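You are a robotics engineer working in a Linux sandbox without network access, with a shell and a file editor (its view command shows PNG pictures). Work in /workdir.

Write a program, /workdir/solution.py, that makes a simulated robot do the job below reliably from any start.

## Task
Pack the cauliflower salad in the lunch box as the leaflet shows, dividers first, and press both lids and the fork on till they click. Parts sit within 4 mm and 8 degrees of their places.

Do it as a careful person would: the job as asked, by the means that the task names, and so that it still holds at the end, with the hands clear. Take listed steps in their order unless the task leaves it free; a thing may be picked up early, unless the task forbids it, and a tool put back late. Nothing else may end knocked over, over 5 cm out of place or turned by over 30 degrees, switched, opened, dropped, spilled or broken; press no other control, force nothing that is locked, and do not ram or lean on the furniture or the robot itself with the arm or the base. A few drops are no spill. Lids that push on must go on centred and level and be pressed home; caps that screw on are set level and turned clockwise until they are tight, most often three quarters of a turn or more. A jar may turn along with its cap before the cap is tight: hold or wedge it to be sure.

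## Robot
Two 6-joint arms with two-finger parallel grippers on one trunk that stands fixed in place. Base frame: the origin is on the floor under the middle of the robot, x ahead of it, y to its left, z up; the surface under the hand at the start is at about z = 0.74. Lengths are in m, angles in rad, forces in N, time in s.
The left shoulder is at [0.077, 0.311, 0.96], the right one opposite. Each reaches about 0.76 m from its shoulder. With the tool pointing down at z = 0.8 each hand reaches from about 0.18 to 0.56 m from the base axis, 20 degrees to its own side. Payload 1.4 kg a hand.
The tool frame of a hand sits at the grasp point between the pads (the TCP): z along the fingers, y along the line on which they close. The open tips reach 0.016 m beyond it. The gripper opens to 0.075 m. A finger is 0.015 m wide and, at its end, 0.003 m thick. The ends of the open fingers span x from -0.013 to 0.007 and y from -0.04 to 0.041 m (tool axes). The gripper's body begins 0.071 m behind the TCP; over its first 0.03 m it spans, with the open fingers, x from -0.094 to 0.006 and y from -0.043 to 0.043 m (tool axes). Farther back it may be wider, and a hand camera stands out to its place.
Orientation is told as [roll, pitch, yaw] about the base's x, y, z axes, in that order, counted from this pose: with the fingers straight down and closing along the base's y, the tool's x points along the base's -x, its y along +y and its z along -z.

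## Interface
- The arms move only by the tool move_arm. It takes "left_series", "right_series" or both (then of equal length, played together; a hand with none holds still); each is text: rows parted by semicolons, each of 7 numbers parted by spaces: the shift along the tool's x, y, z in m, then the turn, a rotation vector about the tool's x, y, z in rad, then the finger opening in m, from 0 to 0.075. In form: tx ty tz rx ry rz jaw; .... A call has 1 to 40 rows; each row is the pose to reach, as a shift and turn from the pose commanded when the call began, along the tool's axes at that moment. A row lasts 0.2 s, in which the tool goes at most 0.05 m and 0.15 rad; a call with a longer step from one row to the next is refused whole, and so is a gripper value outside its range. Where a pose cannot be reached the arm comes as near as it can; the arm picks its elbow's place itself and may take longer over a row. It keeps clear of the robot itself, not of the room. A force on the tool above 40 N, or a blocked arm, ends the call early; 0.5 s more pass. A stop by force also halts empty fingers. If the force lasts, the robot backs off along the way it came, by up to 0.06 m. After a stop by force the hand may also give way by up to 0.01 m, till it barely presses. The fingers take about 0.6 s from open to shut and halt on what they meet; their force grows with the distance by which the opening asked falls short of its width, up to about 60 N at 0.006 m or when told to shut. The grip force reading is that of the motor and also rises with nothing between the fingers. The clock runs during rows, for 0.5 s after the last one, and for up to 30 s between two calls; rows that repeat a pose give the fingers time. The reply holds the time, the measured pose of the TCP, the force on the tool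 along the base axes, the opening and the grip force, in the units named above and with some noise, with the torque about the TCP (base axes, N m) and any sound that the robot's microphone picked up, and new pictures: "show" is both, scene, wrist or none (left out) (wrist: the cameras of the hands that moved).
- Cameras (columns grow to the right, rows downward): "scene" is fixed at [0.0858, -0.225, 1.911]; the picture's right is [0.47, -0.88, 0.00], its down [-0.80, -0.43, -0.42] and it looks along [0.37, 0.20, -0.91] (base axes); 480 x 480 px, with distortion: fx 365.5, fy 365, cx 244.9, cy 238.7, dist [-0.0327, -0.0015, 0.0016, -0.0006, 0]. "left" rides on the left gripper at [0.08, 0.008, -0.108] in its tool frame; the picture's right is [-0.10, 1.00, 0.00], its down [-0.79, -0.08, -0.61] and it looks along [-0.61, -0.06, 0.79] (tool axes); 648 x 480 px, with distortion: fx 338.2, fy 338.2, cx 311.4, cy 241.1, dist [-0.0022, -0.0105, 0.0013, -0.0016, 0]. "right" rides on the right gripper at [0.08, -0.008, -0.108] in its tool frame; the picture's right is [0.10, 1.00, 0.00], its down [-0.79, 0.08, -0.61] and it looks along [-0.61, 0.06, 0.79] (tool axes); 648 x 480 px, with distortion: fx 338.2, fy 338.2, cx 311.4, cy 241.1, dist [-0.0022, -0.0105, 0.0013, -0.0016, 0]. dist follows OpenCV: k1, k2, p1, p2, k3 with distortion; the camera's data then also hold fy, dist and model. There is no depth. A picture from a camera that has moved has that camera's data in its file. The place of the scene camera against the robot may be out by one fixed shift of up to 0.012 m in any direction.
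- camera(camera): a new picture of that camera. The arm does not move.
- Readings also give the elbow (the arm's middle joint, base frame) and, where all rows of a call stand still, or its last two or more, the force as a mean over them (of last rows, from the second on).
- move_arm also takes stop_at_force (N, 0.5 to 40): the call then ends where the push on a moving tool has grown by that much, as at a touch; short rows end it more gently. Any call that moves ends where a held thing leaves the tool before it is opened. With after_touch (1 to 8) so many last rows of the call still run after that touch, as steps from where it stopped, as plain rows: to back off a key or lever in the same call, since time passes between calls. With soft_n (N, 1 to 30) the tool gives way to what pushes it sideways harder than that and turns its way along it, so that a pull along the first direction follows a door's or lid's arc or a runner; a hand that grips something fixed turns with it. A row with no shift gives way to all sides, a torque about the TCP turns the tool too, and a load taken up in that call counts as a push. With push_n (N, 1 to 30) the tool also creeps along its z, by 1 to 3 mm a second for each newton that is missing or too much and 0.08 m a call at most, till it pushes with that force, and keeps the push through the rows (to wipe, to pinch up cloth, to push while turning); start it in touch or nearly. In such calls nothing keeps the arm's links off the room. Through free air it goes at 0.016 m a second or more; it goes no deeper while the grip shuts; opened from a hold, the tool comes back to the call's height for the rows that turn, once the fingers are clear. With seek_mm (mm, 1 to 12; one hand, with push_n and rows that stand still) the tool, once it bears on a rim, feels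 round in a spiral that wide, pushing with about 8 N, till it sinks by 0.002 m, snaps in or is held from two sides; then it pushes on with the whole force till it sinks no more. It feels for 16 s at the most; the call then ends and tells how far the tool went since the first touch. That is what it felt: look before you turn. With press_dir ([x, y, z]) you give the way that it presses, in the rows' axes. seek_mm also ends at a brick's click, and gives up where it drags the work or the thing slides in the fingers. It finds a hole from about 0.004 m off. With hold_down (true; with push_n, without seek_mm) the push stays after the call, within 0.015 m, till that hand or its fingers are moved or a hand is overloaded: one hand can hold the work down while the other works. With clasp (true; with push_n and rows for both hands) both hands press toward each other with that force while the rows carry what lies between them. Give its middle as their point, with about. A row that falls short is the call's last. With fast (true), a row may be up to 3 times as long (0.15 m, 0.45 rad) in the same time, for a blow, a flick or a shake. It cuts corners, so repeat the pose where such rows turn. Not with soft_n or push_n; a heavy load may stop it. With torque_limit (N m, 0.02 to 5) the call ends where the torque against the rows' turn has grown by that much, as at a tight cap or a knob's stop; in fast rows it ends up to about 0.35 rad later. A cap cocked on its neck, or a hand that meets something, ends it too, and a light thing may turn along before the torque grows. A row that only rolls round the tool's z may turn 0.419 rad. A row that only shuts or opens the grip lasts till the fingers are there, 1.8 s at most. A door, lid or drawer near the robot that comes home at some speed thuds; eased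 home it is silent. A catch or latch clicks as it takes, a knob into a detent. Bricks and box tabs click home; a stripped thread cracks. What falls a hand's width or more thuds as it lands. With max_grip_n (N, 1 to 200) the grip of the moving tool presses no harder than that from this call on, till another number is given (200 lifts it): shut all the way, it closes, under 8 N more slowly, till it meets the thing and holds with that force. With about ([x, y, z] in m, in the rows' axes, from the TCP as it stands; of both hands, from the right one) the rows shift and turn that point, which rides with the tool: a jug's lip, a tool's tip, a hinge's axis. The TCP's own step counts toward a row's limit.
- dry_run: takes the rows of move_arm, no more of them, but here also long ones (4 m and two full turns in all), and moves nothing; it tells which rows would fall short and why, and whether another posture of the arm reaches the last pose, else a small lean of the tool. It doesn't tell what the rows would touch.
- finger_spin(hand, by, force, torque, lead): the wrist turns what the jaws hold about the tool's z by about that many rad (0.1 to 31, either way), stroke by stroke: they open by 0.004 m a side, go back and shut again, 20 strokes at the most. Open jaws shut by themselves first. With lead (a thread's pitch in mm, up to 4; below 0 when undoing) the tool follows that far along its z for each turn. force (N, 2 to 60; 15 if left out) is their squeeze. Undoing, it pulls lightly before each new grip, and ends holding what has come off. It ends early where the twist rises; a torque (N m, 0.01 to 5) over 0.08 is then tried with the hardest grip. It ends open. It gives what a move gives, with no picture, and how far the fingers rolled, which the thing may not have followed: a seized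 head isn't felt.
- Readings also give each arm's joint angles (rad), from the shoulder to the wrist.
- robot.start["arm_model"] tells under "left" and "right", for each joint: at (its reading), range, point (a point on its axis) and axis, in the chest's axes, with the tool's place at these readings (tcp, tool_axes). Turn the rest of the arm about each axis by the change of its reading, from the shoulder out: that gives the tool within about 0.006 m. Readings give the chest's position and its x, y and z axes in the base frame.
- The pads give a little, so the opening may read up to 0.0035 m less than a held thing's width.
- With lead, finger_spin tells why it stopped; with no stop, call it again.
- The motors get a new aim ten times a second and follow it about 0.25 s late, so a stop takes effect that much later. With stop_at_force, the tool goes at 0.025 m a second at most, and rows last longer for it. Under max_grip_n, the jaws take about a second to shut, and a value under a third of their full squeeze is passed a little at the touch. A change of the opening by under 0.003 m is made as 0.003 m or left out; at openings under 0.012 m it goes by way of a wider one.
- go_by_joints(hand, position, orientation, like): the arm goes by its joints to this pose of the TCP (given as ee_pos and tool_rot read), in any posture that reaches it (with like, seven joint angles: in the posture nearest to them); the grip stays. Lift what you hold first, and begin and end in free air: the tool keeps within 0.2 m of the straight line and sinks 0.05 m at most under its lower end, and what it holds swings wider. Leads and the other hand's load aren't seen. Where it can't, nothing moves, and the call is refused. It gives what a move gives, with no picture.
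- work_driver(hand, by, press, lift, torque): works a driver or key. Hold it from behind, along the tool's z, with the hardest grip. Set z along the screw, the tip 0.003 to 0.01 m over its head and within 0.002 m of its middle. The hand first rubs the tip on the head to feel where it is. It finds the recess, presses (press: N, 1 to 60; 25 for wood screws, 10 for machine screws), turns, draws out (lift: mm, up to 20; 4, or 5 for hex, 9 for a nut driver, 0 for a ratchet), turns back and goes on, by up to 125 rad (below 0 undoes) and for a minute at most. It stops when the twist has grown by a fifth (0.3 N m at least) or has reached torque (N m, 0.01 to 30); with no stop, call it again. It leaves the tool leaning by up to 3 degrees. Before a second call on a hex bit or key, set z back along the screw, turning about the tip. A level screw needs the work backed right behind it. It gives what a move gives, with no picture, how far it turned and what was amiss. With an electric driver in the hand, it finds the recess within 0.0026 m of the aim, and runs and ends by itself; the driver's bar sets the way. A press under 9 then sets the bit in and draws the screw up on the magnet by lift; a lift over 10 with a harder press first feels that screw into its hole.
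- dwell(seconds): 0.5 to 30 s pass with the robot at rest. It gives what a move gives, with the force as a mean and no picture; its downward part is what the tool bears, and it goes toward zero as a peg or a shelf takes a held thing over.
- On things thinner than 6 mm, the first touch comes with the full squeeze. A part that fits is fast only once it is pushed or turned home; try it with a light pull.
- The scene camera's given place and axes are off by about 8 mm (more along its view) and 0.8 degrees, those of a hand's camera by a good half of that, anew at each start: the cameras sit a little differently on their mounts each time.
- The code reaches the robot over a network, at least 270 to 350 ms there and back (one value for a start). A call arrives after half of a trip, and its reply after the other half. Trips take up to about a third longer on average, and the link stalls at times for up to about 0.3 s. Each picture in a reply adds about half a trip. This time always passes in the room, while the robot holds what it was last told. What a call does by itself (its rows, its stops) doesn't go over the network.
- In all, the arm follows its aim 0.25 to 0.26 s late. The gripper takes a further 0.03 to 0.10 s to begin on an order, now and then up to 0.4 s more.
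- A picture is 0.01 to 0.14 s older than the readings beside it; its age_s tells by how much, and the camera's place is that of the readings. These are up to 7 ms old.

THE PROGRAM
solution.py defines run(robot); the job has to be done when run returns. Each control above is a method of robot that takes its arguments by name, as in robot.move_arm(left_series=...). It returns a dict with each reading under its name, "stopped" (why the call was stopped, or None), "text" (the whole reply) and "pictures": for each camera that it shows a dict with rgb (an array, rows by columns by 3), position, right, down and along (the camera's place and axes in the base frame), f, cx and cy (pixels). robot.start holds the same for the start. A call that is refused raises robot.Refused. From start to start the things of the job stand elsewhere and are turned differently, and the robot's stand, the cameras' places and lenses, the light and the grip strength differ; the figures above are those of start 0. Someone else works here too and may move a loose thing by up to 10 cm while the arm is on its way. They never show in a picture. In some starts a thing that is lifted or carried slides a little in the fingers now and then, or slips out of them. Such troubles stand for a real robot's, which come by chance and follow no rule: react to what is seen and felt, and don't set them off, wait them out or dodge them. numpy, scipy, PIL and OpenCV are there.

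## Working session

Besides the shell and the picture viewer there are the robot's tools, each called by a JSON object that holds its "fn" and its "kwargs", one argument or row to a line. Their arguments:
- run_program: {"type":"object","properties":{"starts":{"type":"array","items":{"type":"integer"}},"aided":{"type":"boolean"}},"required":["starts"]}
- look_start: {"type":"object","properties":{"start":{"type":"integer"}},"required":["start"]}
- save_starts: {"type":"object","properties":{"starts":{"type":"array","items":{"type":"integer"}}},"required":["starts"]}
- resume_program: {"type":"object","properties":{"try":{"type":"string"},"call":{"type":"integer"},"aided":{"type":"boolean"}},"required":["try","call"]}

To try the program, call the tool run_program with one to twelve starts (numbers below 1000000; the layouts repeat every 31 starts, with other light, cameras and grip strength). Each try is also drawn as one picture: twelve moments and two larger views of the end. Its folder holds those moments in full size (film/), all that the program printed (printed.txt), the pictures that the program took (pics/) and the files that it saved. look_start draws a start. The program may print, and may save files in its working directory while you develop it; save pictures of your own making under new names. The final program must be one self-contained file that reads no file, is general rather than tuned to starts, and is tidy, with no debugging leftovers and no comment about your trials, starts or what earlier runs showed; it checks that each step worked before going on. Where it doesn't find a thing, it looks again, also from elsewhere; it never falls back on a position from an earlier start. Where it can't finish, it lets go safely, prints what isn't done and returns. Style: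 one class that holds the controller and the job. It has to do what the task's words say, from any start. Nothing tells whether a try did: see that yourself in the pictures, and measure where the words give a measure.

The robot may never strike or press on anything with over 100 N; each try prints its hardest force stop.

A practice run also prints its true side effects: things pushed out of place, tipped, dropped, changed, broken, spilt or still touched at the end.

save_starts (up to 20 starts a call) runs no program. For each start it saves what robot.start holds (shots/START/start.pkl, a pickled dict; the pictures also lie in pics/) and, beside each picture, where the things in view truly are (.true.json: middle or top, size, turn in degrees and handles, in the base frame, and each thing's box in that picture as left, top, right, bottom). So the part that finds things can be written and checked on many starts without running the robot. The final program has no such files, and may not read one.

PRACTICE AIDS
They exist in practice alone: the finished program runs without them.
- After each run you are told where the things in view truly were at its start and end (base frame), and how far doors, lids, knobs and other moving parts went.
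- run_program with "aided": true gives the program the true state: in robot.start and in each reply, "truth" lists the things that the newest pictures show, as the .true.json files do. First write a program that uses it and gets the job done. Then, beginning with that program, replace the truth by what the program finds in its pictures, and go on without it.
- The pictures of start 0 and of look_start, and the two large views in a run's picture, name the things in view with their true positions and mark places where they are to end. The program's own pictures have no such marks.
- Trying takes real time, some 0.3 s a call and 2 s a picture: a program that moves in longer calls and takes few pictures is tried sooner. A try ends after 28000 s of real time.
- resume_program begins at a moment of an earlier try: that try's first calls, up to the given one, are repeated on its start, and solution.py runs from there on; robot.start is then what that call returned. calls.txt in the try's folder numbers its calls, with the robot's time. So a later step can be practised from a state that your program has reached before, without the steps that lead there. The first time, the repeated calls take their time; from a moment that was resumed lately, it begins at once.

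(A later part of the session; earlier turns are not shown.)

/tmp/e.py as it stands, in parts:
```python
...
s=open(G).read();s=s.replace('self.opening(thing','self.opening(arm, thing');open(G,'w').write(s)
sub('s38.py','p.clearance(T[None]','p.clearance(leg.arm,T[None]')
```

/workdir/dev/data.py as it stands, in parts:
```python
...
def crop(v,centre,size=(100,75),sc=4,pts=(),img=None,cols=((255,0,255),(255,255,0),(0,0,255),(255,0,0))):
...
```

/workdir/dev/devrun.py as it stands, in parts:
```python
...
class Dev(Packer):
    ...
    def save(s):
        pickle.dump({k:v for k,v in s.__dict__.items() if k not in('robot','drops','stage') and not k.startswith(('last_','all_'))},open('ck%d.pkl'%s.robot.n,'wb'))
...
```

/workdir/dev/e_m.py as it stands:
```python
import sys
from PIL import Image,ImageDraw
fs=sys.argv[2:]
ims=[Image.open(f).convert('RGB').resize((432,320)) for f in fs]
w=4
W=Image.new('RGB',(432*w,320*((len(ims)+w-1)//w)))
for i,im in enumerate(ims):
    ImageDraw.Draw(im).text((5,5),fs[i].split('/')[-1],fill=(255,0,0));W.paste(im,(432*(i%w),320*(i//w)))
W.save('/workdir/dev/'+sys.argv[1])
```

{"fn": "run_program", "kwargs": {
  "starts": [400,401,432,397,373,374,376,377,379,381,382,383]
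}}

```text
start 400: the program ran to its end; ended at 2019 s after 830 calls; force stops 0; side effects: none; picture: runs/073_start400/film.png
truly, at the start (base frame, m): lunch box middle [0.502, 0.064, 0.765], turned -92.0 degrees; divider middle [0.357, -0.181, 0.767], turned -63.0 degrees; divider middle [0.396, -0.161, 0.767], turned -63.0 degrees; raw floret middle [0.472, 0.483, 0.765], turned -90.0 degrees; raw floret middle [0.62, 0.583, 0.757], turned 63.0 degrees; raw floret middle [0.624, 0.483, 0.765], turned 4.0 degrees; raw floret middle [0.386, 0.239, 0.757], turned 33.0 degrees; raw floret middle [0.548, 0.407, 0.765], turned 98.0 degrees; raw floret middle [0.511, 0.238, 0.757], turned -38.0 degrees; cucumber chunk middle [0.447, 0.562, 0.752], turned 12.0 degrees; cucumber chunk middle [0.473, 0.348, 0.76], turned -42.0 degrees; cucumber chunk middle [0.673, 0.351, 0.757], turned 107.0 degrees; sweet corn cup middle [0.378, 0.309, 0.759], turned -89.0 degrees; dressing pot middle [0.349, 0.433, 0.758], turned 177.0 degrees; dressing pot lid middle [0.337, 0.572, 0.746], turned -11.0 degrees; lunch box lid middle [0.568, -0.333, 0.754], turned -76.0 degrees
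truly, at the end (base frame, m): lunch box middle [0.501, 0.065, 0.765], turned -91.0 degrees; divider middle [0.5, 0.02, 0.766], turned 179.0 degrees; divider middle [0.501, 0.076, 0.766], turned -1.0 degrees; raw floret middle [0.451, 0.107, 0.761], turned -145.0 degrees; raw floret middle [0.501, 0.105, 0.761], turned -72.0 degrees; raw floret middle [0.501, 0.155, 0.761], turned -87.0 degrees; raw floret middle [0.553, 0.103, 0.761], turned -58.0 degrees; raw floret middle [0.452, 0.155, 0.761], turned -8.0 degrees; raw floret middle [0.552, 0.154, 0.761], turned -23.0 degrees; cucumber chunk middle [0.449, 0.048, 0.756], turned -31.0 degrees; cucumber chunk middle [0.552, 0.046, 0.756], turned -133.0 degrees; cucumber chunk middle [0.501, 0.047, 0.756], turned -1.0 degrees; sweet corn cup middle [0.461, -0.015, 0.763], turned 169.0 degrees; dressing pot middle [0.54, -0.016, 0.762], turned 143.0 degrees; dressing pot lid middle [0.54, -0.016, 0.778], turned -145.0 degrees; lunch box lid middle [0.501, 0.065, 0.797], turned -91.0 degrees
The lunch box is packed and shut, with the fork on it.

start 401: the program ran to its end; ended at 1793 s after 728 calls; force stops 0; side effects: none; picture: runs/073_start401/film.png
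truly, at the start (base frame, m): lunch box middle [0.394, 0.036, 0.765], turned -90.0 degrees; divider middle [0.278, -0.219, 0.767], turned -95.0 degrees; divider middle [0.322, -0.223, 0.767], turned -95.0 degrees; raw floret middle [0.257, 0.405, 0.757], turned -15.0 degrees; raw floret middle [0.402, 0.346, 0.765], turned 83.0 degrees; raw floret middle [0.524, 0.433, 0.765], turned 4.0 degrees; raw floret middle [0.435, 0.276, 0.765], turned 136.0 degrees; raw floret middle [0.277, 0.255, 0.757], turned 77.0 degrees; raw floret middle [0.578, 0.304, 0.759], turned 172.0 degrees; cucumber chunk middle [0.538, 0.531, 0.752], turned -60.0 degrees; cucumber chunk middle [0.284, 0.489, 0.752], turned 52.0 degrees; cucumber chunk middle [0.359, 0.275, 0.76], turned -41.0 degrees; sweet corn cup middle [0.238, 0.146, 0.759], turned -174.0 degrees; dressing pot middle [0.343, 0.205, 0.758], turned -1.0 degrees; dressing pot lid middle [0.37, 0.527, 0.746], turned -137.0 degrees; lunch box lid middle [0.466, -0.339, 0.754], turned -83.0 degrees
truly, at the end (base frame, m): lunch box middle [0.39, 0.037, 0.765], turned -90.0 degrees; divider middle [0.391, -0.008, 0.766], turned 180.0 degrees; divider middle [0.391, 0.049, 0.766], turned 180.0 degrees; raw floret middle [0.39, 0.126, 0.761], turned 180.0 degrees; raw floret middle [0.339, 0.125, 0.761], turned 37.0 degrees; raw floret middle [0.388, 0.075, 0.761], turned -41.0 degrees; raw floret middle [0.44, 0.126, 0.761], turned -60.0 degrees; raw floret middle [0.441, 0.077, 0.761], turned -86.0 degrees; raw floret middle [0.34, 0.076, 0.761], turned 85.0 degrees; cucumber chunk middle [0.39, 0.019, 0.756], turned -149.0 degrees; cucumber chunk middle [0.341, 0.02, 0.756], turned -36.0 degrees; cucumber chunk middle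 [0.44, 0.018, 0.756], turned -132.0 degrees; sweet corn cup middle [0.351, -0.044, 0.763], turned 96.0 degrees; dressing pot middle [0.429, -0.044, 0.762], turned -91.0 degrees; dressing pot lid middle [0.429, -0.044, 0.778], turned 87.0 degrees; lunch box lid middle [0.39, 0.037, 0.797], turned -90.0 degrees
The lunch box is packed and shut, with the fork on it.

start 432: the program ran to its end; ended at 1890 s after 762 calls; force stops 0; side effects: none; picture: runs/073_start432/film.png
truly, at the start (base frame, m): lunch box middle [0.394, 0.036, 0.765], turned -90.0 degrees; divider middle [0.278, -0.219, 0.767], turned -95.0 degrees; divider middle [0.322, -0.223, 0.767], turned -95.0 degrees; raw floret middle [0.257, 0.405, 0.757], turned -15.0 degrees; raw floret middle [0.402, 0.346, 0.765], turned 83.0 degrees; raw floret middle [0.524, 0.433, 0.765], turned 4.0 degrees; raw floret middle [0.435, 0.276, 0.765], turned 136.0 degrees; raw floret middle [0.277, 0.255, 0.757], turned 77.0 degrees; raw floret middle [0.578, 0.305, 0.759], turned 172.0 degrees; cucumber chunk middle [0.538, 0.531, 0.752], turned -60.0 degrees; cucumber chunk middle [0.283, 0.489, 0.752], turned 52.0 degrees; cucumber chunk middle [0.359, 0.275, 0.76], turned -41.0 degrees; sweet corn cup middle [0.238, 0.146, 0.759], turned -174.0 degrees; dressing pot middle [0.343, 0.205, 0.758], turned -1.0 degrees; dressing pot lid middle [0.37, 0.527, 0.746], turned -137.0 degrees; lunch box lid middle [0.466, -0.339, 0.754], turned -83.0 degrees
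truly, at the end (base frame, m): lunch box middle [0.395, 0.037, 0.765], turned -90.0 degrees; divider middle [0.395, -0.009, 0.766], turned -180.0 degrees; divider middle [0.395, 0.048, 0.766], turned -180.0 degrees; raw floret middle [0.394, 0.126, 0.761], turned -179.0 degrees; raw floret middle [0.394, 0.077, 0.761], turned -116.0 degrees; raw floret middle [0.445, 0.126, 0.761], turned -60.0 degrees; raw floret middle [0.444, 0.076, 0.761], turned -75.0 degrees; raw floret middle [0.344, 0.076, 0.761], turned 147.0 degrees; cucumber chunk middle [0.394, 0.02, 0.756], turned -148.0 degrees; cucumber chunk middle [0.345, 0.019, 0.756], turned -40.0 degrees; cucumber chunk middle [0.445, 0.02, 0.756], turned -131.0 degrees; sweet corn cup middle [0.356, -0.044, 0.763], turned -54.0 degrees; dressing pot middle [0.435, -0.044, 0.762], turned -92.0 degrees; dressing pot lid middle [0.435, -0.044, 0.778], turned -3.0 degrees; lunch box lid middle [0.395, 0.037, 0.797], turned -89.0 degrees; picnic fork middle [0.395, 0.032, 0.812], turned -90.0 degrees
The lunch box is packed and shut, with the fork on it.

start 397: the program ran to its end; ended at 2492 s after 1000 calls; force stops 0; side effects: none; picture: runs/073_start397/film.png
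truly, at the start (base frame, m): lunch box middle [0.497, -0.033, 0.765], turned -95.0 degrees; divider middle [0.362, -0.254, 0.767], turned -104.0 degrees; divider middle [0.405, -0.264, 0.767], turned -104.0 degrees; raw floret middle [0.337, 0.463, 0.757], turned -131.0 degrees; raw floret middle [0.681, 0.245, 0.756], turned 103.0 degrees; raw floret middle [0.623, 0.471, 0.757], turned -18.0 degrees; raw floret middle [0.454, 0.287, 0.765], turned -1.0 degrees; raw floret middle [0.548, 0.307, 0.765], turned 98.0 degrees; raw floret middle [0.627, 0.39, 0.765], turned -135.0 degrees; cucumber chunk middle [0.406, 0.363, 0.752], turned -62.0 degrees; cucumber chunk middle [0.443, 0.211, 0.76], turned 41.0 degrees; cucumber chunk middle [0.481, 0.137, 0.752], turned -109.0 degrees; sweet corn cup middle [0.358, 0.204, 0.759], turned -136.0 degrees; dressing pot middle [0.325, 0.294, 0.758], turned -105.0 degrees; dressing pot lid middle [0.412, 0.474, 0.746], turned -8.0 degrees; lunch box lid middle [0.564, -0.389, 0.754], turned 94.0 degrees
truly, at the end (base frame, m): lunch box middle [0.487, -0.062, 0.765], turned -94.0 degrees; divider middle [0.484, -0.108, 0.766], turned 176.0 degrees; divider middle [0.488, -0.051, 0.766], turned 176.0 degrees; raw floret middle [0.495, 0.025, 0.761], turned 18.0 degrees; raw floret middle [0.489, -0.025, 0.761], turned -128.0 degrees; raw floret middle [0.544, 0.023, 0.761], turned -21.0 degrees; raw floret middle [0.443, 0.028, 0.761], turned -72.0 degrees; raw floret middle [0.439, -0.018, 0.761], turned 160.0 degrees; cucumber chunk middle [0.487, -0.08, 0.756], turned -36.0 degrees; cucumber chunk middle [0.437, -0.076, 0.756], turned 68.0 degrees; sweet corn cup middle [0.442, -0.14, 0.763], turned -96.0 degrees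; dressing pot middle [0.52, -0.146, 0.762], turned -142.0 degrees; dressing pot lid middle [0.52, -0.146, 0.778], turned -87.0 degrees; lunch box lid middle [0.487, -0.062, 0.797], turned 86.0 degrees; picnic fork middle [0.487, -0.067, 0.812], turned -94.0 degrees; divider rack middle [0.386, -0.259, 0.748], turned -103.0 degrees
The lunch box is packed and shut, with the fork on it.

start 373: the program ran to its end; ended at 1306 s after 460 calls; force stops 0; side effects: none; picture: runs/073_start373/film.png
truly, at the start (base frame, m): lunch box middle [0.491, 0.037, 0.765], turned -94.0 degrees; divider middle [0.343, -0.198, 0.767], turned -93.0 degrees; divider middle [0.387, -0.2, 0.767], turned -93.0 degrees; raw floret middle [0.518, 0.527, 0.757], turned 27.0 degrees; raw floret middle [0.518, 0.353, 0.765], turned 53.0 degrees; raw floret middle [0.624, 0.433, 0.765], turned 4.0 degrees; raw floret middle [0.36, 0.514, 0.757], turned -110.0 degrees; raw floret middle [0.635, 0.512, 0.757], turned -32.0 degrees; raw floret middle [0.655, 0.352, 0.765], turned 83.0 degrees; cucumber chunk middle [0.442, 0.527, 0.752], turned -43.0 degrees; cucumber chunk middle [0.452, 0.258, 0.76], turned 40.0 degrees; cucumber chunk middle [0.54, 0.277, 0.76], turned -6.0 degrees; sweet corn cup middle [0.332, 0.196, 0.759], turned -136.0 degrees; dressing pot middle [0.344, 0.301, 0.758], turned -79.0 degrees; dressing pot lid middle [0.358, 0.426, 0.746], turned -38.0 degrees; lunch box lid middle [0.552, -0.372, 0.754], turned -89.0 degrees
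truly, at the end (base frame, m): lunch box middle [0.489, 0.038, 0.765], turned -94.0 degrees; divider middle [0.486, -0.007, 0.766], turned 176.0 degrees; divider middle [0.49, 0.05, 0.766], turned 176.0 degrees; raw floret middle [0.45, 0.259, 0.788], turned -96.0 degrees; raw floret middle [0.544, 0.124, 0.761], turned -41.0 degrees; raw floret middle [0.444, 0.132, 0.761], turned 151.0 degrees; raw floret middle [0.44, 0.08, 0.761], turned -69.0 degrees; raw floret middle [0.492, 0.129, 0.761], turned -110.0 degrees; raw floret middle [0.541, 0.074, 0.761], turned 71.0 degrees; cucumber chunk middle [0.442, 0.527, 0.752], turned -43.0 degrees; cucumber chunk middle [0.452, 0.258, 0.76], turned 40.0 degrees; cucumber chunk middle [0.54, 0.277, 0.76], turned -6.0 degrees; sweet corn cup middle [0.332, 0.196, 0.759], turned -136.0 degrees; dressing pot middle [0.344, 0.301, 0.758], turned -79.0 degrees; dressing pot lid middle [0.358, 0.426, 0.746], turned -38.0 degrees; lunch box lid middle [0.552, -0.372, 0.754], turned -89.0 degrees
Stopped: a floret was not found
Not done: floret, cucumber chunk, corn cup, dressing pot, dressing pot lid, lunch box lid, fork

start 374: the program ran to its end; ended at 2533 s after 1067 calls; force stops 0; side effects: none; picture: runs/073_start374/film.png
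truly, at the start (base frame, m): lunch box middle [0.503, 0.022, 0.765], turned -90.0 degrees; divider middle [0.366, -0.209, 0.767], turned -99.0 degrees; divider middle [0.41, -0.216, 0.767], turned -99.0 degrees; raw floret middle [0.598, 0.518, 0.757], turned -85.0 degrees; raw floret middle [0.665, 0.514, 0.757], turned -67.0 degrees; raw floret middle [0.366, 0.405, 0.757], turned 89.0 degrees; raw floret middle [0.414, 0.418, 0.756], turned -88.0 degrees; raw floret middle [0.527, 0.529, 0.757], turned 65.0 degrees; raw floret middle [0.348, 0.321, 0.757], turned -36.0 degrees; cucumber chunk middle [0.51, 0.376, 0.76], turned -107.0 degrees; cucumber chunk middle [0.623, 0.422, 0.76], turned 90.0 degrees; cucumber chunk middle [0.66, 0.312, 0.76], turned -109.0 degrees; sweet corn cup middle [0.384, 0.246, 0.759], turned -85.0 degrees; dressing pot middle [0.365, 0.131, 0.758], turned -88.0 degrees; dressing pot lid middle [0.386, 0.52, 0.746], turned -176.0 degrees; lunch box lid middle [0.574, -0.437, 0.754], turned -103.0 degrees
truly, at the end (base frame, m): lunch box middle [0.507, 0.024, 0.765], turned -90.0 degrees; divider middle [0.507, -0.022, 0.766], turned -180.0 degrees; divider middle [0.507, 0.035, 0.766], turned -180.0 degrees; raw floret middle [0.454, 0.112, 0.761], turned 154.0 degrees; raw floret middle [0.506, 0.113, 0.761], turned -156.0 degrees; raw floret middle [0.508, 0.062, 0.761], turned 88.0 degrees; raw floret middle [0.558, 0.062, 0.761], turned 4.0 degrees; raw floret middle [0.455, 0.063, 0.761], turned -24.0 degrees; raw floret middle [0.557, 0.114, 0.761], turned -171.0 degrees; cucumber chunk middle [0.457, 0.006, 0.756], turned 73.0 degrees; cucumber chunk middle [0.505, 0.006, 0.756], turned 14.0 degrees; cucumber chunk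 middle [0.556, 0.005, 0.756], turned 146.0 degrees; sweet corn cup middle [0.468, -0.057, 0.763], turned -160.0 degrees; dressing pot middle [0.547, -0.057, 0.762], turned 1.0 degrees; dressing pot lid middle [0.547, -0.057, 0.778], turned 108.0 degrees; lunch box lid middle [0.507, 0.024, 0.797], turned -90.0 degrees
The lunch box is packed and shut, with the fork on it.

start 376: the program ran to its end; ended at 1839 s after 720 calls; force stops 0; side effects: none; picture: runs/073_start376/film.png
truly, at the start (base frame, m): lunch box middle [0.419, -0.054, 0.765], turned -87.0 degrees; divider middle [0.33, -0.27, 0.767], turned -103.0 degrees; divider middle [0.373, -0.28, 0.767], turned -103.0 degrees; raw floret middle [0.422, 0.383, 0.765], turned -90.0 degrees; raw floret middle [0.496, 0.276, 0.765], turned 175.0 degrees; raw floret middle [0.305, 0.469, 0.757], turned -31.0 degrees; raw floret middle [0.423, 0.296, 0.765], turned -55.0 degrees; raw floret middle [0.478, 0.483, 0.757], turned -73.0 degrees; raw floret middle [0.501, 0.143, 0.757], turned 148.0 degrees; cucumber chunk middle [0.275, 0.112, 0.752], turned 84.0 degrees; cucumber chunk middle [0.363, 0.391, 0.756], turned -169.0 degrees; cucumber chunk middle [0.61, 0.261, 0.76], turned 121.0 degrees; sweet corn cup middle [0.354, 0.131, 0.759], turned -163.0 degrees; dressing pot middle [0.321, 0.267, 0.758], turned -87.0 degrees; dressing pot lid middle [0.289, 0.379, 0.746], turned 148.0 degrees; lunch box lid middle [0.508, -0.398, 0.754], turned -90.0 degrees
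truly, at the end (base frame, m): lunch box middle [0.417, -0.054, 0.765], turned -86.0 degrees; divider middle [0.42, -0.1, 0.766], turned -176.0 degrees; divider middle [0.416, -0.043, 0.766], turned -176.0 degrees; raw floret middle [0.363, -0.018, 0.761], turned -41.0 degrees; raw floret middle [0.464, -0.011, 0.761], turned 42.0 degrees; raw floret middle [0.411, 0.035, 0.761], turned -117.0 degrees; raw floret middle [0.359, 0.031, 0.761], turned -142.0 degrees; raw floret middle [0.414, -0.015, 0.761], turned -159.0 degrees; raw floret middle [0.461, 0.038, 0.761], turned -179.0 degrees; cucumber chunk middle [0.468, -0.068, 0.756], turned 103.0 degrees; cucumber chunk middle [0.418, -0.073, 0.756], turned -13.0 degrees; cucumber chunk middle [0.367, -0.075, 0.756], turned 53.0 degrees; sweet corn cup middle [0.383, -0.137, 0.763], turned -98.0 degrees; dressing pot middle [0.46, -0.132, 0.762], turned -156.0 degrees; dressing pot lid middle [0.46, -0.132, 0.778], turned -148.0 degrees; lunch box lid middle [0.417, -0.054, 0.797], turned -86.0 degrees
The lunch box is packed and shut, with the fork on it.

start 377: the program ran to its end; ended at 1714 s after 690 calls; force stops 0; side effects: none; picture: runs/073_start377/film.png
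truly, at the start (base frame, m): lunch box middle [0.445, -0.113, 0.765], turned -89.0 degrees; divider middle [0.304, -0.336, 0.767], turned -80.0 degrees; divider middle [0.347, -0.328, 0.767], turned -80.0 degrees; raw floret middle [0.434, 0.432, 0.757], turned -111.0 degrees; raw floret middle [0.485, 0.097, 0.757], turned -23.0 degrees; raw floret middle [0.567, 0.428, 0.757], turned -31.0 degrees; raw floret middle [0.585, 0.348, 0.765], turned 93.0 degrees; raw floret middle [0.498, 0.257, 0.765], turned 98.0 degrees; raw floret middle [0.605, 0.267, 0.765], turned -140.0 degrees; cucumber chunk middle [0.401, 0.219, 0.76], turned -81.0 degrees; cucumber chunk middle [0.32, 0.434, 0.752], turned -177.0 degrees; cucumber chunk middle [0.4, 0.064, 0.752], turned 63.0 degrees; sweet corn cup middle [0.309, 0.003, 0.759], turned -121.0 degrees; dressing pot middle [0.318, 0.221, 0.758], turned -123.0 degrees; dressing pot lid middle [0.323, 0.321, 0.746], turned -53.0 degrees; lunch box lid middle [0.51, -0.488, 0.754], turned 80.0 degrees
truly, at the end (base frame, m): lunch box middle [0.44, -0.115, 0.765], turned -89.0 degrees; divider middle [0.442, -0.161, 0.766], turned -179.0 degrees; divider middle [0.44, -0.104, 0.766], turned -179.0 degrees; raw floret middle [0.438, -0.027, 0.761], turned 161.0 degrees; raw floret middle [0.489, -0.026, 0.761], turned 9.0 degrees; raw floret middle [0.44, -0.074, 0.761], turned -105.0 degrees; raw floret middle [0.389, -0.076, 0.761], turned -11.0 degrees; raw floret middle [0.386, -0.026, 0.761], turned -94.0 degrees; raw floret middle [0.492, -0.076, 0.761], turned -172.0 degrees; cucumber chunk middle [0.391, -0.133, 0.756], turned -97.0 degrees; cucumber chunk middle [0.44, -0.132, 0.756], turned -144.0 degrees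; sweet corn cup middle [0.403, -0.197, 0.763], turned -30.0 degrees; dressing pot middle [0.48, -0.196, 0.762], turned 118.0 degrees; dressing pot lid middle [0.48, -0.196, 0.778], turned 81.0 degrees; lunch box lid middle [0.44, -0.115, 0.797], turned 91.0 degrees; picnic fork middle [0.44, -0.121, 0.812], turned -89.0 degrees
The lunch box is packed and shut, with the fork on it.

start 379: the program ran to its end; ended at 2274 s after 975 calls; force stops 0; side effects: none; picture: runs/073_start379/film.png
truly, at the start (base frame, m): lunch box middle [0.553, 0.072, 0.765], turned -90.0 degrees; divider middle [0.412, -0.215, 0.767], turned -103.0 degrees; divider middle [0.455, -0.225, 0.767], turned -103.0 degrees; raw floret middle [0.522, 0.483, 0.765], turned -90.0 degrees; raw floret middle [0.704, 0.39, 0.765], turned 101.0 degrees; raw floret middle [0.674, 0.483, 0.765], turned 4.0 degrees; raw floret middle [0.443, 0.569, 0.757], turned 85.0 degrees; raw floret middle [0.592, 0.583, 0.757], turned -68.0 degrees; raw floret middle [0.48, 0.232, 0.757], turned -24.0 degrees; cucumber chunk middle [0.497, 0.418, 0.76], turned -10.0 degrees; cucumber chunk middle [0.462, 0.502, 0.752], turned 157.0 degrees; cucumber chunk middle [0.593, 0.255, 0.752], turned -61.0 degrees; sweet corn cup middle [0.402, 0.234, 0.759], turned 11.0 degrees; dressing pot middle [0.423, 0.397, 0.758], turned 93.0 degrees; dressing pot lid middle [0.363, 0.515, 0.746], turned -149.0 degrees; lunch box lid middle [0.642, -0.277, 0.754], turned -89.0 degrees
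truly, at the end (base frame, m): lunch box middle [0.552, 0.071, 0.765], turned -91.0 degrees; divider middle [0.552, 0.025, 0.766], turned 179.0 degrees; divider middle [0.552, 0.082, 0.766], turned 179.0 degrees; raw floret middle [0.503, 0.161, 0.761], turned -92.0 degrees; raw floret middle [0.603, 0.109, 0.761], turned 59.0 degrees; raw floret middle [0.501, 0.111, 0.761], turned 2.0 degrees; raw floret middle [0.552, 0.16, 0.761], turned -6.0 degrees; raw floret middle [0.551, 0.111, 0.761], turned -159.0 degrees; raw floret middle [0.604, 0.159, 0.761], turned 114.0 degrees; cucumber chunk middle [0.502, 0.054, 0.756], turned -25.0 degrees; cucumber chunk middle [0.55, 0.055, 0.756], turned 111.0 degrees; cucumber chunk middle [0.601, 0.054, 0.756], turned -77.0 degrees; sweet corn cup middle [0.512, -0.009, 0.763], turned 116.0 degrees; dressing pot middle [0.59, -0.01, 0.762], turned 108.0 degrees; dressing pot lid middle [0.59, -0.01, 0.778], turned -151.0 degrees; lunch box lid middle [0.552, 0.071, 0.797], turned -91.0 degrees
The lunch box is packed and shut, with the fork on it.

start 381: the program ran to its end; ended at 2004 s after 809 calls; force stops 0; side effects: none; picture: runs/073_start381/film.png
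truly, at the start (base frame, m): lunch box middle [0.444, -0.075, 0.765], turned -92.0 degrees; divider middle [0.322, -0.309, 0.767], turned -87.0 degrees; divider middle [0.366, -0.307, 0.767], turned -87.0 degrees; raw floret middle [0.282, 0.125, 0.757], turned 12.0 degrees; raw floret middle [0.495, 0.426, 0.757], turned -126.0 degrees; raw floret middle [0.601, 0.427, 0.757], turned 18.0 degrees; raw floret middle [0.453, 0.175, 0.765], turned 165.0 degrees; raw floret middle [0.3, 0.354, 0.757], turned 115.0 degrees; raw floret middle [0.573, 0.268, 0.765], turned -30.0 degrees; cucumber chunk middle [0.539, 0.179, 0.76], turned -47.0 degrees; cucumber chunk middle [0.607, 0.177, 0.76], turned -102.0 degrees; cucumber chunk middle [0.491, 0.097, 0.752], turned 21.0 degrees; sweet corn cup middle [0.294, -0.032, 0.759], turned -121.0 degrees; dressing pot middle [0.353, 0.096, 0.758], turned -63.0 degrees; dressing pot lid middle [0.31, 0.217, 0.746], turned 87.0 degrees; lunch box lid middle [0.498, -0.461, 0.754], turned -89.0 degrees
truly, at the end (base frame, m): lunch box middle [0.444, -0.073, 0.765], turned -92.0 degrees; divider middle [0.442, -0.12, 0.766], turned 178.0 degrees; divider middle [0.445, -0.062, 0.766], turned 178.0 degrees; raw floret middle [0.497, -0.036, 0.761], turned -140.0 degrees; raw floret middle [0.447, 0.017, 0.761], turned 142.0 degrees; raw floret middle [0.445, -0.035, 0.761], turned -76.0 degrees; raw floret middle [0.498, 0.013, 0.761], turned -4.0 degrees; raw floret middle [0.394, -0.032, 0.761], turned 160.0 degrees; raw floret middle [0.395, 0.016, 0.761], turned 163.0 degrees; cucumber chunk middle [0.391, -0.088, 0.756], turned -96.0 degrees; cucumber chunk middle [0.443, -0.092, 0.756], turned -155.0 degrees; cucumber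 chunk middle [0.494, -0.093, 0.756], turned -71.0 degrees; sweet corn cup middle [0.402, -0.153, 0.763], turned -34.0 degrees; dressing pot lid middle [0.481, -0.156, 0.778], turned -5.0 degrees; lunch box lid middle [0.444, -0.073, 0.797], turned -92.0 degrees; picnic fork middle [0.444, -0.079, 0.812], turned -92.0 degrees
The lunch box is packed and shut, with the fork on it.

start 382: the program ran to its end; ended at 2213 s after 913 calls; force stops 0; side effects: none; picture: runs/073_start382/film.png
truly, at the start (base frame, m): lunch box middle [0.49, -0.019, 0.765], turned -93.0 degrees; divider middle [0.354, -0.301, 0.767], turned -67.0 degrees; divider middle [0.395, -0.284, 0.767], turned -67.0 degrees; raw floret middle [0.389, 0.271, 0.757], turned 76.0 degrees; raw floret middle [0.416, 0.228, 0.755], turned -13.0 degrees; raw floret middle [0.624, 0.383, 0.765], turned 4.0 degrees; raw floret middle [0.472, 0.307, 0.765], turned 51.0 degrees; raw floret middle [0.548, 0.307, 0.765], turned 98.0 degrees; raw floret middle [0.62, 0.473, 0.757], turned 87.0 degrees; cucumber chunk middle [0.544, 0.456, 0.752], turned 53.0 degrees; cucumber chunk middle [0.563, 0.206, 0.76], turned 75.0 degrees; cucumber chunk middle [0.344, 0.091, 0.752], turned 21.0 degrees; sweet corn cup middle [0.355, 0.175, 0.759], turned -83.0 degrees; dressing pot middle [0.323, 0.271, 0.758], turned 10.0 degrees; dressing pot lid middle [0.377, 0.397, 0.746], turned 102.0 degrees; lunch box lid middle [0.587, -0.412, 0.754], turned -92.0 degrees
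truly, at the end (base frame, m): lunch box middle [0.489, -0.015, 0.765], turned -93.0 degrees; divider middle [0.486, -0.061, 0.766], turned -3.0 degrees; divider middle [0.49, -0.004, 0.766], turned -3.0 degrees; raw floret middle [0.542, 0.02, 0.761], turned -1.0 degrees; raw floret middle [0.545, 0.071, 0.761], turned -113.0 degrees; raw floret middle [0.493, 0.072, 0.761], turned 18.0 degrees; raw floret middle [0.442, 0.076, 0.761], turned -49.0 degrees; raw floret middle [0.44, 0.026, 0.761], turned 32.0 degrees; raw floret middle [0.491, 0.024, 0.761], turned -24.0 degrees; cucumber chunk middle [0.488, -0.032, 0.756], turned 6.0 degrees; cucumber chunk middle [0.439, -0.029, 0.756], turned 27.0 degrees; cucumber chunk middle [0.538, -0.034, 0.756], turned 109.0 degrees; sweet corn cup middle [0.445, -0.093, 0.763], turned -26.0 degrees; dressing pot lid middle [0.524, -0.098, 0.778], turned 23.0 degrees; lunch box lid middle [0.489, -0.015, 0.797], turned -93.0 degrees; picnic fork middle [0.489, -0.02, 0.812], turned -93.0 degrees
The lunch box is packed and shut, with the fork on it.

start 383: the program ran to its end; ended at 1977 s after 763 calls; force stops 0; side effects: none; picture: runs/073_start383/film.png
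truly, at the start (base frame, m): lunch box middle [0.386, 0.027, 0.765], turned -94.0 degrees; divider middle [0.248, -0.19, 0.767], turned -103.0 degrees; divider middle [0.291, -0.2, 0.767], turned -103.0 degrees; raw floret middle [0.372, 0.433, 0.765], turned -90.0 degrees; raw floret middle [0.393, 0.524, 0.757], turned -62.0 degrees; raw floret middle [0.471, 0.532, 0.757], turned -43.0 degrees; raw floret middle [0.45, 0.344, 0.765], turned 65.0 degrees; raw floret middle [0.361, 0.205, 0.757], turned 174.0 degrees; raw floret middle [0.455, 0.19, 0.757], turned -79.0 degrees; cucumber chunk middle [0.274, 0.33, 0.752], turned 4.0 degrees; cucumber chunk middle [0.442, 0.262, 0.76], turned 106.0 degrees; cucumber chunk middle [0.558, 0.281, 0.76], turned -119.0 degrees; sweet corn cup middle [0.278, 0.227, 0.759], turned -90.0 degrees; dressing pot middle [0.251, 0.159, 0.758], turned 106.0 degrees; dressing pot lid middle [0.284, 0.416, 0.746], turned -128.0 degrees; lunch box lid middle [0.448, -0.364, 0.754], turned -91.0 degrees
truly, at the end (base frame, m): lunch box middle [0.385, 0.028, 0.765], turned -94.0 degrees; divider middle [0.382, -0.018, 0.766], turned 176.0 degrees; divider middle [0.386, 0.039, 0.766], turned 176.0 degrees; raw floret middle [0.337, 0.072, 0.761], turned -49.0 degrees; raw floret middle [0.39, 0.118, 0.761], turned -154.0 degrees; raw floret middle [0.387, 0.065, 0.761], turned -137.0 degrees; raw floret middle [0.338, 0.121, 0.761], turned -58.0 degrees; raw floret middle [0.438, 0.062, 0.761], turned 80.0 degrees; raw floret middle [0.442, 0.112, 0.761], turned -53.0 degrees; cucumber chunk middle [0.383, 0.011, 0.756], turned -166.0 degrees; cucumber chunk middle [0.433, 0.007, 0.756], turned 10.0 degrees; cucumber chunk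 middle [0.332, 0.013, 0.756], turned -32.0 degrees; sweet corn cup middle [0.34, -0.049, 0.763], turned 176.0 degrees; dressing pot middle [0.418, -0.056, 0.762], turned 101.0 degrees; dressing pot lid middle [0.418, -0.056, 0.778], turned 3.0 degrees; lunch box lid middle [0.385, 0.028, 0.797], turned -94.0 degrees
The lunch box is packed and shut, with the fork on it.
```

```bash
cd /workdir; cmp solution.py dev/final_v4.py && echo same; ls runs/073_start373/pics | grep png | tail -95 | tr '\n' ' '
```

```text
same
120_right.png 125_right.png 133_right.png 136_right.png 151_right.png 157_right.png 162_right.png 169_right.png 172_left.png 175_left.png 177_left.png 179_left.png 194_left.png 202_left.png 204_left.png 213_left.png 216_left.png 233_left.png 241_left.png 245_left.png 248_left.png 259_left.png 262_left.png 264_left.png 266_left.png 282_left.png 284_left.png 286_left.png 289_left.png 291_left.png 293_left.png 295_left.png 297_left.png 300_right.png 302_right.png 304_right.png 306_right.png 310_left.png 312_left.png 314_left.png 316_left.png 318_left.png 321_right.png 323_right.png 325_right.png 328_right.png 331_left.png 333_left.png 336_left.png 338_left.png 340_left.png 343_right.png 345_right.png 347_right.png 349_right.png 353_left.png 371_left.png 379_left.png 381_left.png 387_left.png 389_left.png 402_left.png 408_left.png 417_left.png 419_left.png 434_left.png 440_left.png 449_left.png 451_left.png 453_left.png 455_left.png 457_left.png 459_left.png 462_right.png 464_right.png 466_right.png 469_right.png 472_left.png 474_left.png 476_left.png 478_left.png 480_left.png 484_right.png 486_right.png 488_right.png 490_right.png 493_left.png 495_left.png 498_left.png 500_left.png 502_left.png 505_right.png 507_right.png 509_right.png 511_right.png 
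```

View /workdir/runs/073_start373/film.png

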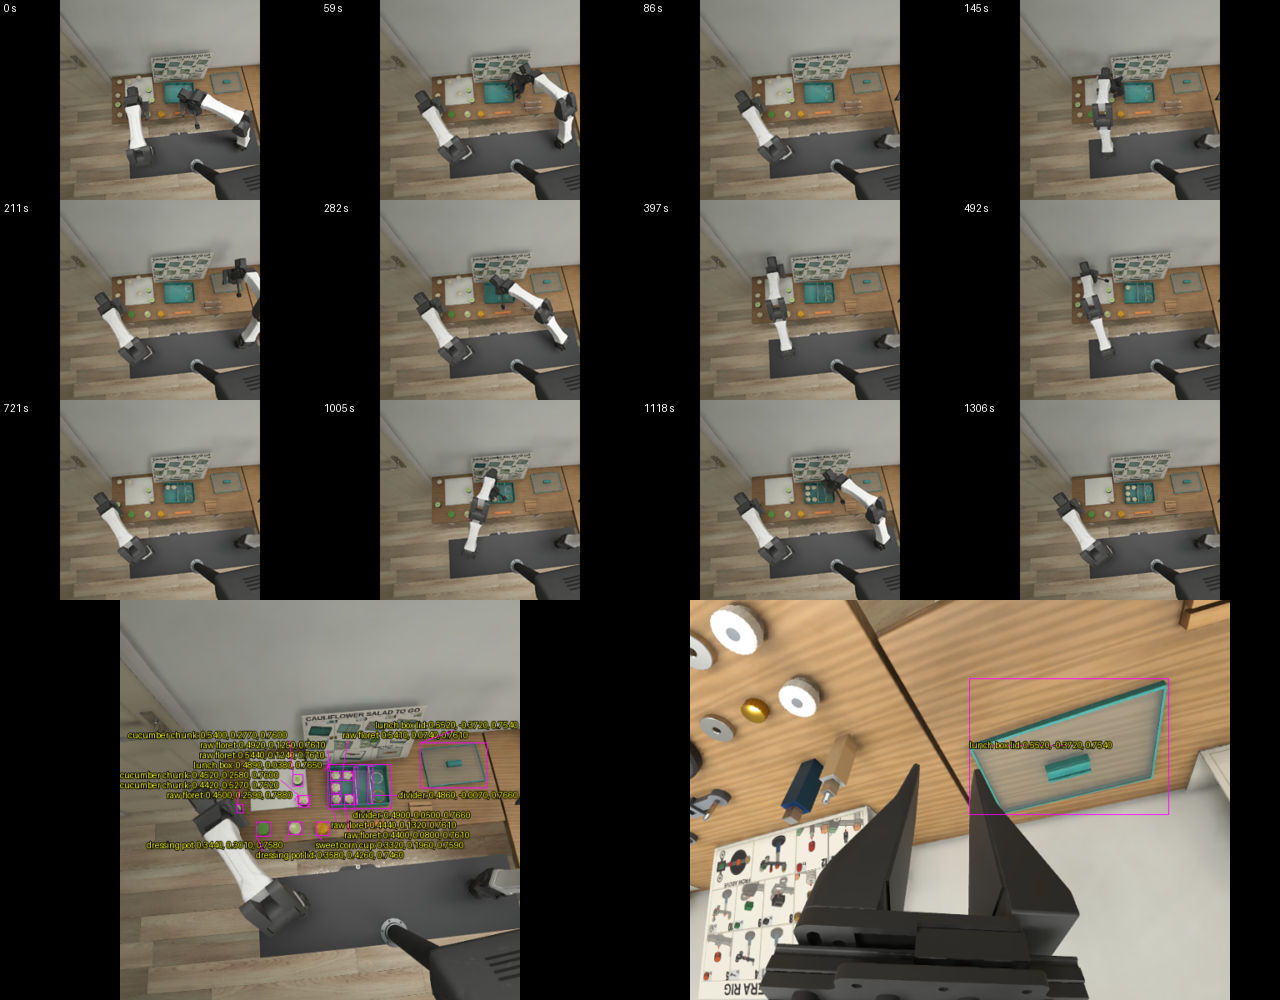

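```bash
cd /workdir; python dev/e_m.py a.png runs/073_start373/pics/{248,259,262,264,266,282,284,286,451,459,480,502}_left.png; sed -n '222,262p' runs/073_start373/calls.txt | awk '{printf "%s:%s:%s ",$1,$2,substr($4,1,3)}'
```

```text
222:582.2:mov 223:582.5:cam 224:586.0:mov 225:586.4:cam 226:592.0:mov 227:592.4:cam 228:594.5:mov 229:596.8:mov 230:599.7:mov 231:601.6:mov 232:603.5:mov 233:606.1:mov 234:607.8:mov 235:609.6:mov 236:612.6:mov 237:616.2:mov 238:623.5:mov 239:624.7:go_ 240:626.1:dwe 241:629.0:mov 242:629.4:cam 243:633.8:mov 244:634.3:cam 245:639.2:mov 246:639.5:cam 247:650.7:mov 248:651.1:cam 249:654.8:mov 250:655.2:cam 251:658.6:mov 252:659.1:cam 253:662.4:mov 254:662.8:cam 255:666.3:mov 256:666.6:cam 257:669.9:mov 258:673.6:mov 259:673.9:cam 260:677.2:mov 261:677.6:cam 262:681.4:mov 
```

View /workdir/dev/a.png

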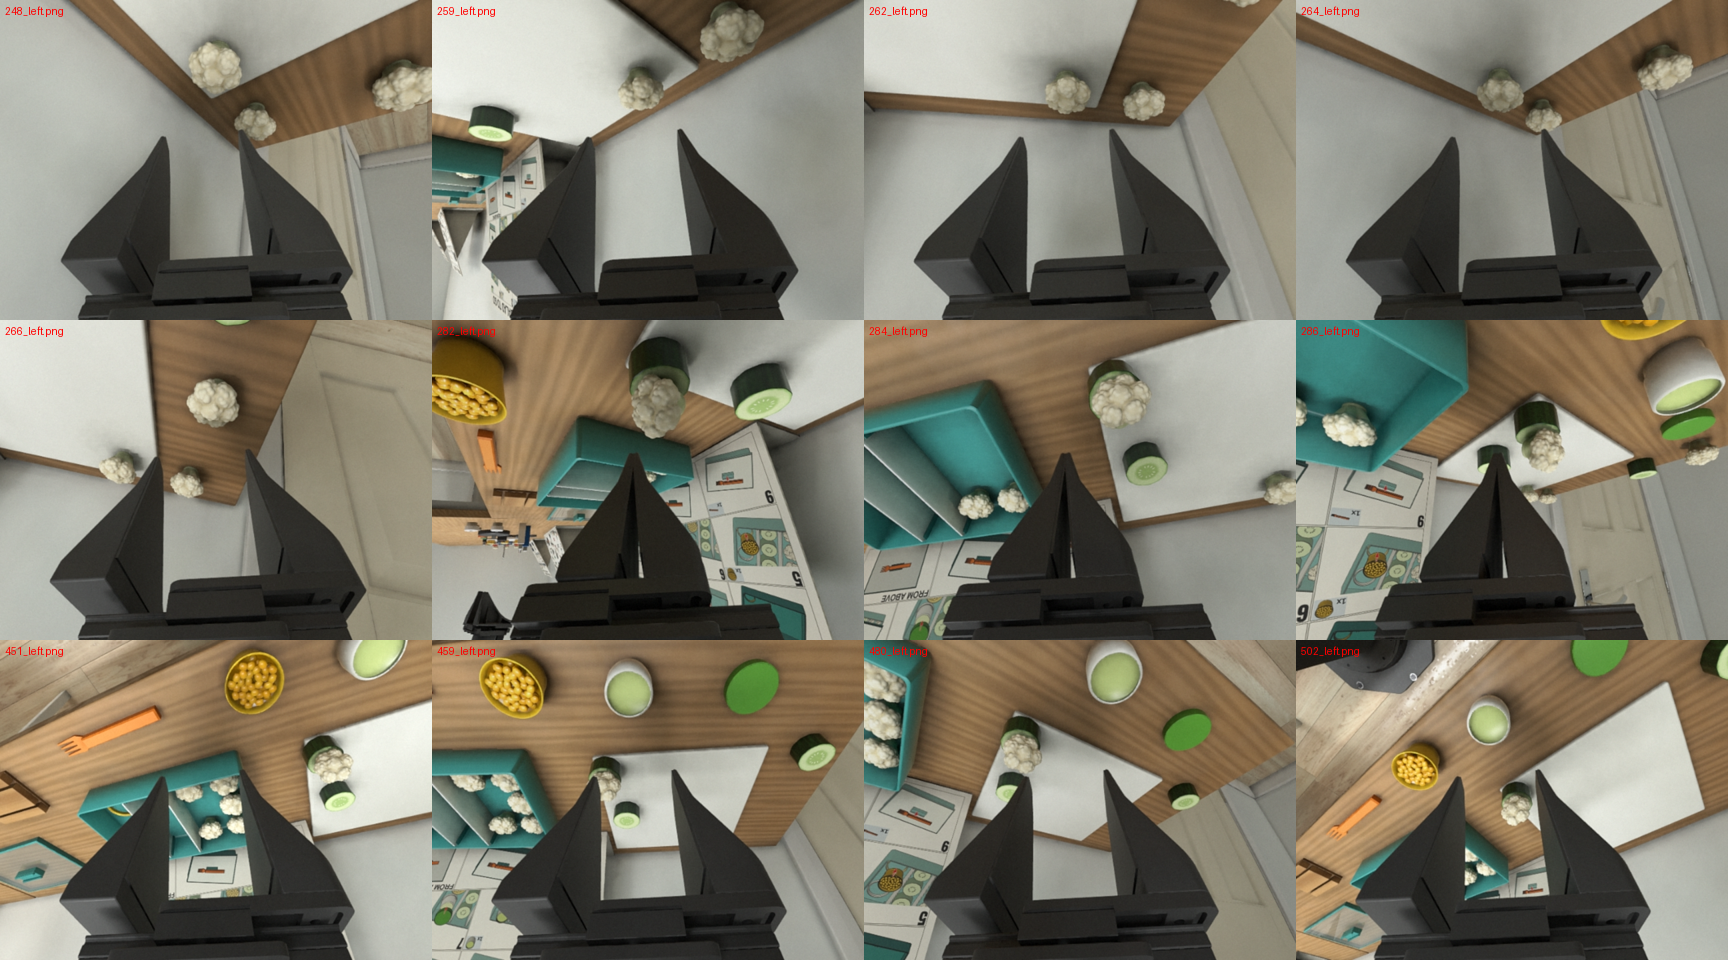

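```bash
cd /workdir/dev; cat > verify.py <<'E'
import numpy as np,sys
P={'d':[(0,11.25),(0,-45.75)],'f':[(x,y) for x in(51,-51,0) for y in(89.25,39.25)],'c':[(x,-17.2) for x in(51,-51,0)],'k':[(38.6,-81.1),(-39.1,-81.1)],'F':[(0,-5.7)]}
for row in open(sys.argv[1]).read().strip().split('\n'):
    head,*groups=row.split('|');n,bx,by,yaw=map(float,head.split());a=np.radians(yaw+90);R=np.array([[np.cos(a),np.sin(a)],[-np.sin(a),np.cos(a)]]);out=[]
    for g in groups:
        k,*v=g.split();p=(np.array(v,float).reshape(-1,2)-(bx,by))@R.T
        out.append('%s(%d) %.1f'%(k,len(p),max(np.linalg.norm(np.array(P[k])-q,axis=1).min() for q in p)))
    print(int(n),*out,sep='  ')
E
cat > t073.txt <<'E'
400 501 65 -91|d 500 20 501 76|f 451 107 501 105 501 155 553 103 452 155 552 154|c 449 48 552 46 501 47|k 461 -15 540 -16
401 390 37 -90|d 391 -8 391 49|f 390 126 339 125 388 75 440 126 441 77 340 76|c 390 19 341 20 440 18|k 351 -44 429 -44
432 395 37 -90|d 395 -9 395 48|f 394 126 394 77 445 126 444 76 344 76|c 394 20 345 19 445 20|k 356 -44 435 -44|F 395 32
397 487 -62 -94|d 484 -108 488 -51|f 495 25 489 -25 544 23 443 28 439 -18|c 487 -80 437 -76|k 442 -140 520 -146|F 487 -67
374 507 24 -90|d 507 -22 507 35|f 454 112 506 113 508 62 558 62 455 63 557 114|c 457 6 505 6 556 5|k 468 -57 547 -57
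376 417 -54 -86|d 420 -100 416 -43|f 363 -18 464 -11 411 35 359 31 414 -15 461 38|c 468 -68 418 -73 367 -75|k 383 -137 460 -132
377 440 -115 -89|d 442 -161 440 -104|f 438 -27 489 -26 440 -74 389 -76 386 -26 492 -76|c 391 -133 440 -132|k 403 -197 480 -196|F 440 -121
379 552 71 -91|d 552 25 552 82|f 503 161 603 109 501 111 552 160 551 111 604 159|c 502 54 550 55 601 54|k 512 -9 590 -10
381 444 -73 -92|d 442 -120 445 -62|f 497 -36 447 17 445 -35 498 13 394 -32 395 16|c 391 -88 443 -92 494 -93|k 402 -153 481 -156|F 444 -79
382 489 -15 -93|d 486 -61 490 -4|f 542 20 545 71 493 72 442 76 440 26 491 24|c 488 -32 439 -29 538 -34|k 445 -93 524 -98|F 489 -20
383 385 28 -94|d 382 -18 386 39|f 337 72 390 118 387 65 338 121 438 62 442 112|c 383 11 433 7 332 13|k 340 -49 418 -56
E
python verify.py t073.txt; ls ../runs/073_start400/film; python - <<'E'
from PIL import Image
import glob
print([Image.open(f).size for f in sorted(glob.glob('/workdir/runs/073_start400/film/*'))][-3:])
E
cat > ends.py <<'E'
import sys,glob
from PIL import Image,ImageDraw
run=sys.argv[1];ns=sys.argv[2:];W=Image.new('RGB',(1920,480*((len(ns)+3)//4)))
for i,n in enumerate(ns):
    f=[f for f in sorted(glob.glob('/workdir/runs/%s_start%s/film/*'%(run,n))) if f.split('/')[-1][0].isdigit()][-1]
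    im=Image.open(f).convert('RGB');w,h=im.size;im=im.crop((w*.25,h*.2,w*.8,h*.75)).resize((480,480),Image.LANCZOS);ImageDraw.Draw(im).text((5,5),n+' '+f.split('/')[-1],fill=(255,0,0));W.paste(im,(480*(i%4),480*(i//4)))
W.save('/workdir/dev/a.png')
E
python ends.py 073 400 401 432 397 374 376 377 379 381 382 383
```

```text
400  d(2) 0.8  f(6) 1.9  c(3) 1.0  k(2) 2.0
401  d(2) 1.2  f(6) 2.4  c(3) 2.1  k(2) 0.4
432  d(2) 0.2  f(5) 2.0  c(3) 1.3  k(2) 1.4  F(1) 0.7
397  d(2) 0.4  f(5) 2.7  c(2) 2.1  k(2) 0.4  F(1) 0.8
374  d(2) 0.2  f(6) 2.4  c(3) 2.7  k(2) 1.4
376  d(2) 0.4  f(6) 1.2  c(3) 1.9  k(2) 1.2
377  d(2) 1.2  f(6) 2.0  c(2) 1.7  k(2) 0.7  F(1) 0.3
379  d(2) 0.8  f(6) 1.8  c(3) 2.1  k(2) 1.1
381  d(2) 1.3  f(6) 2.3  c(3) 1.9  k(2) 1.4  F(1) 0.4
382  d(2) 0.7  f(6) 2.2  c(3) 1.9  k(2) 1.2  F(1) 0.8
383  d(2) 0.4  f(6) 2.4  c(3) 1.7  k(2) 1.2
00_0s.png
01_48s.png
02_109s.png
03_182s.png
04_330s.png
05_461s.png
06_708s.png
07_974s.png
08_1208s.png
09_1429s.png
10_1767s.png
11_2019s.png
[(640, 400), (640, 400), (640, 400)]
```

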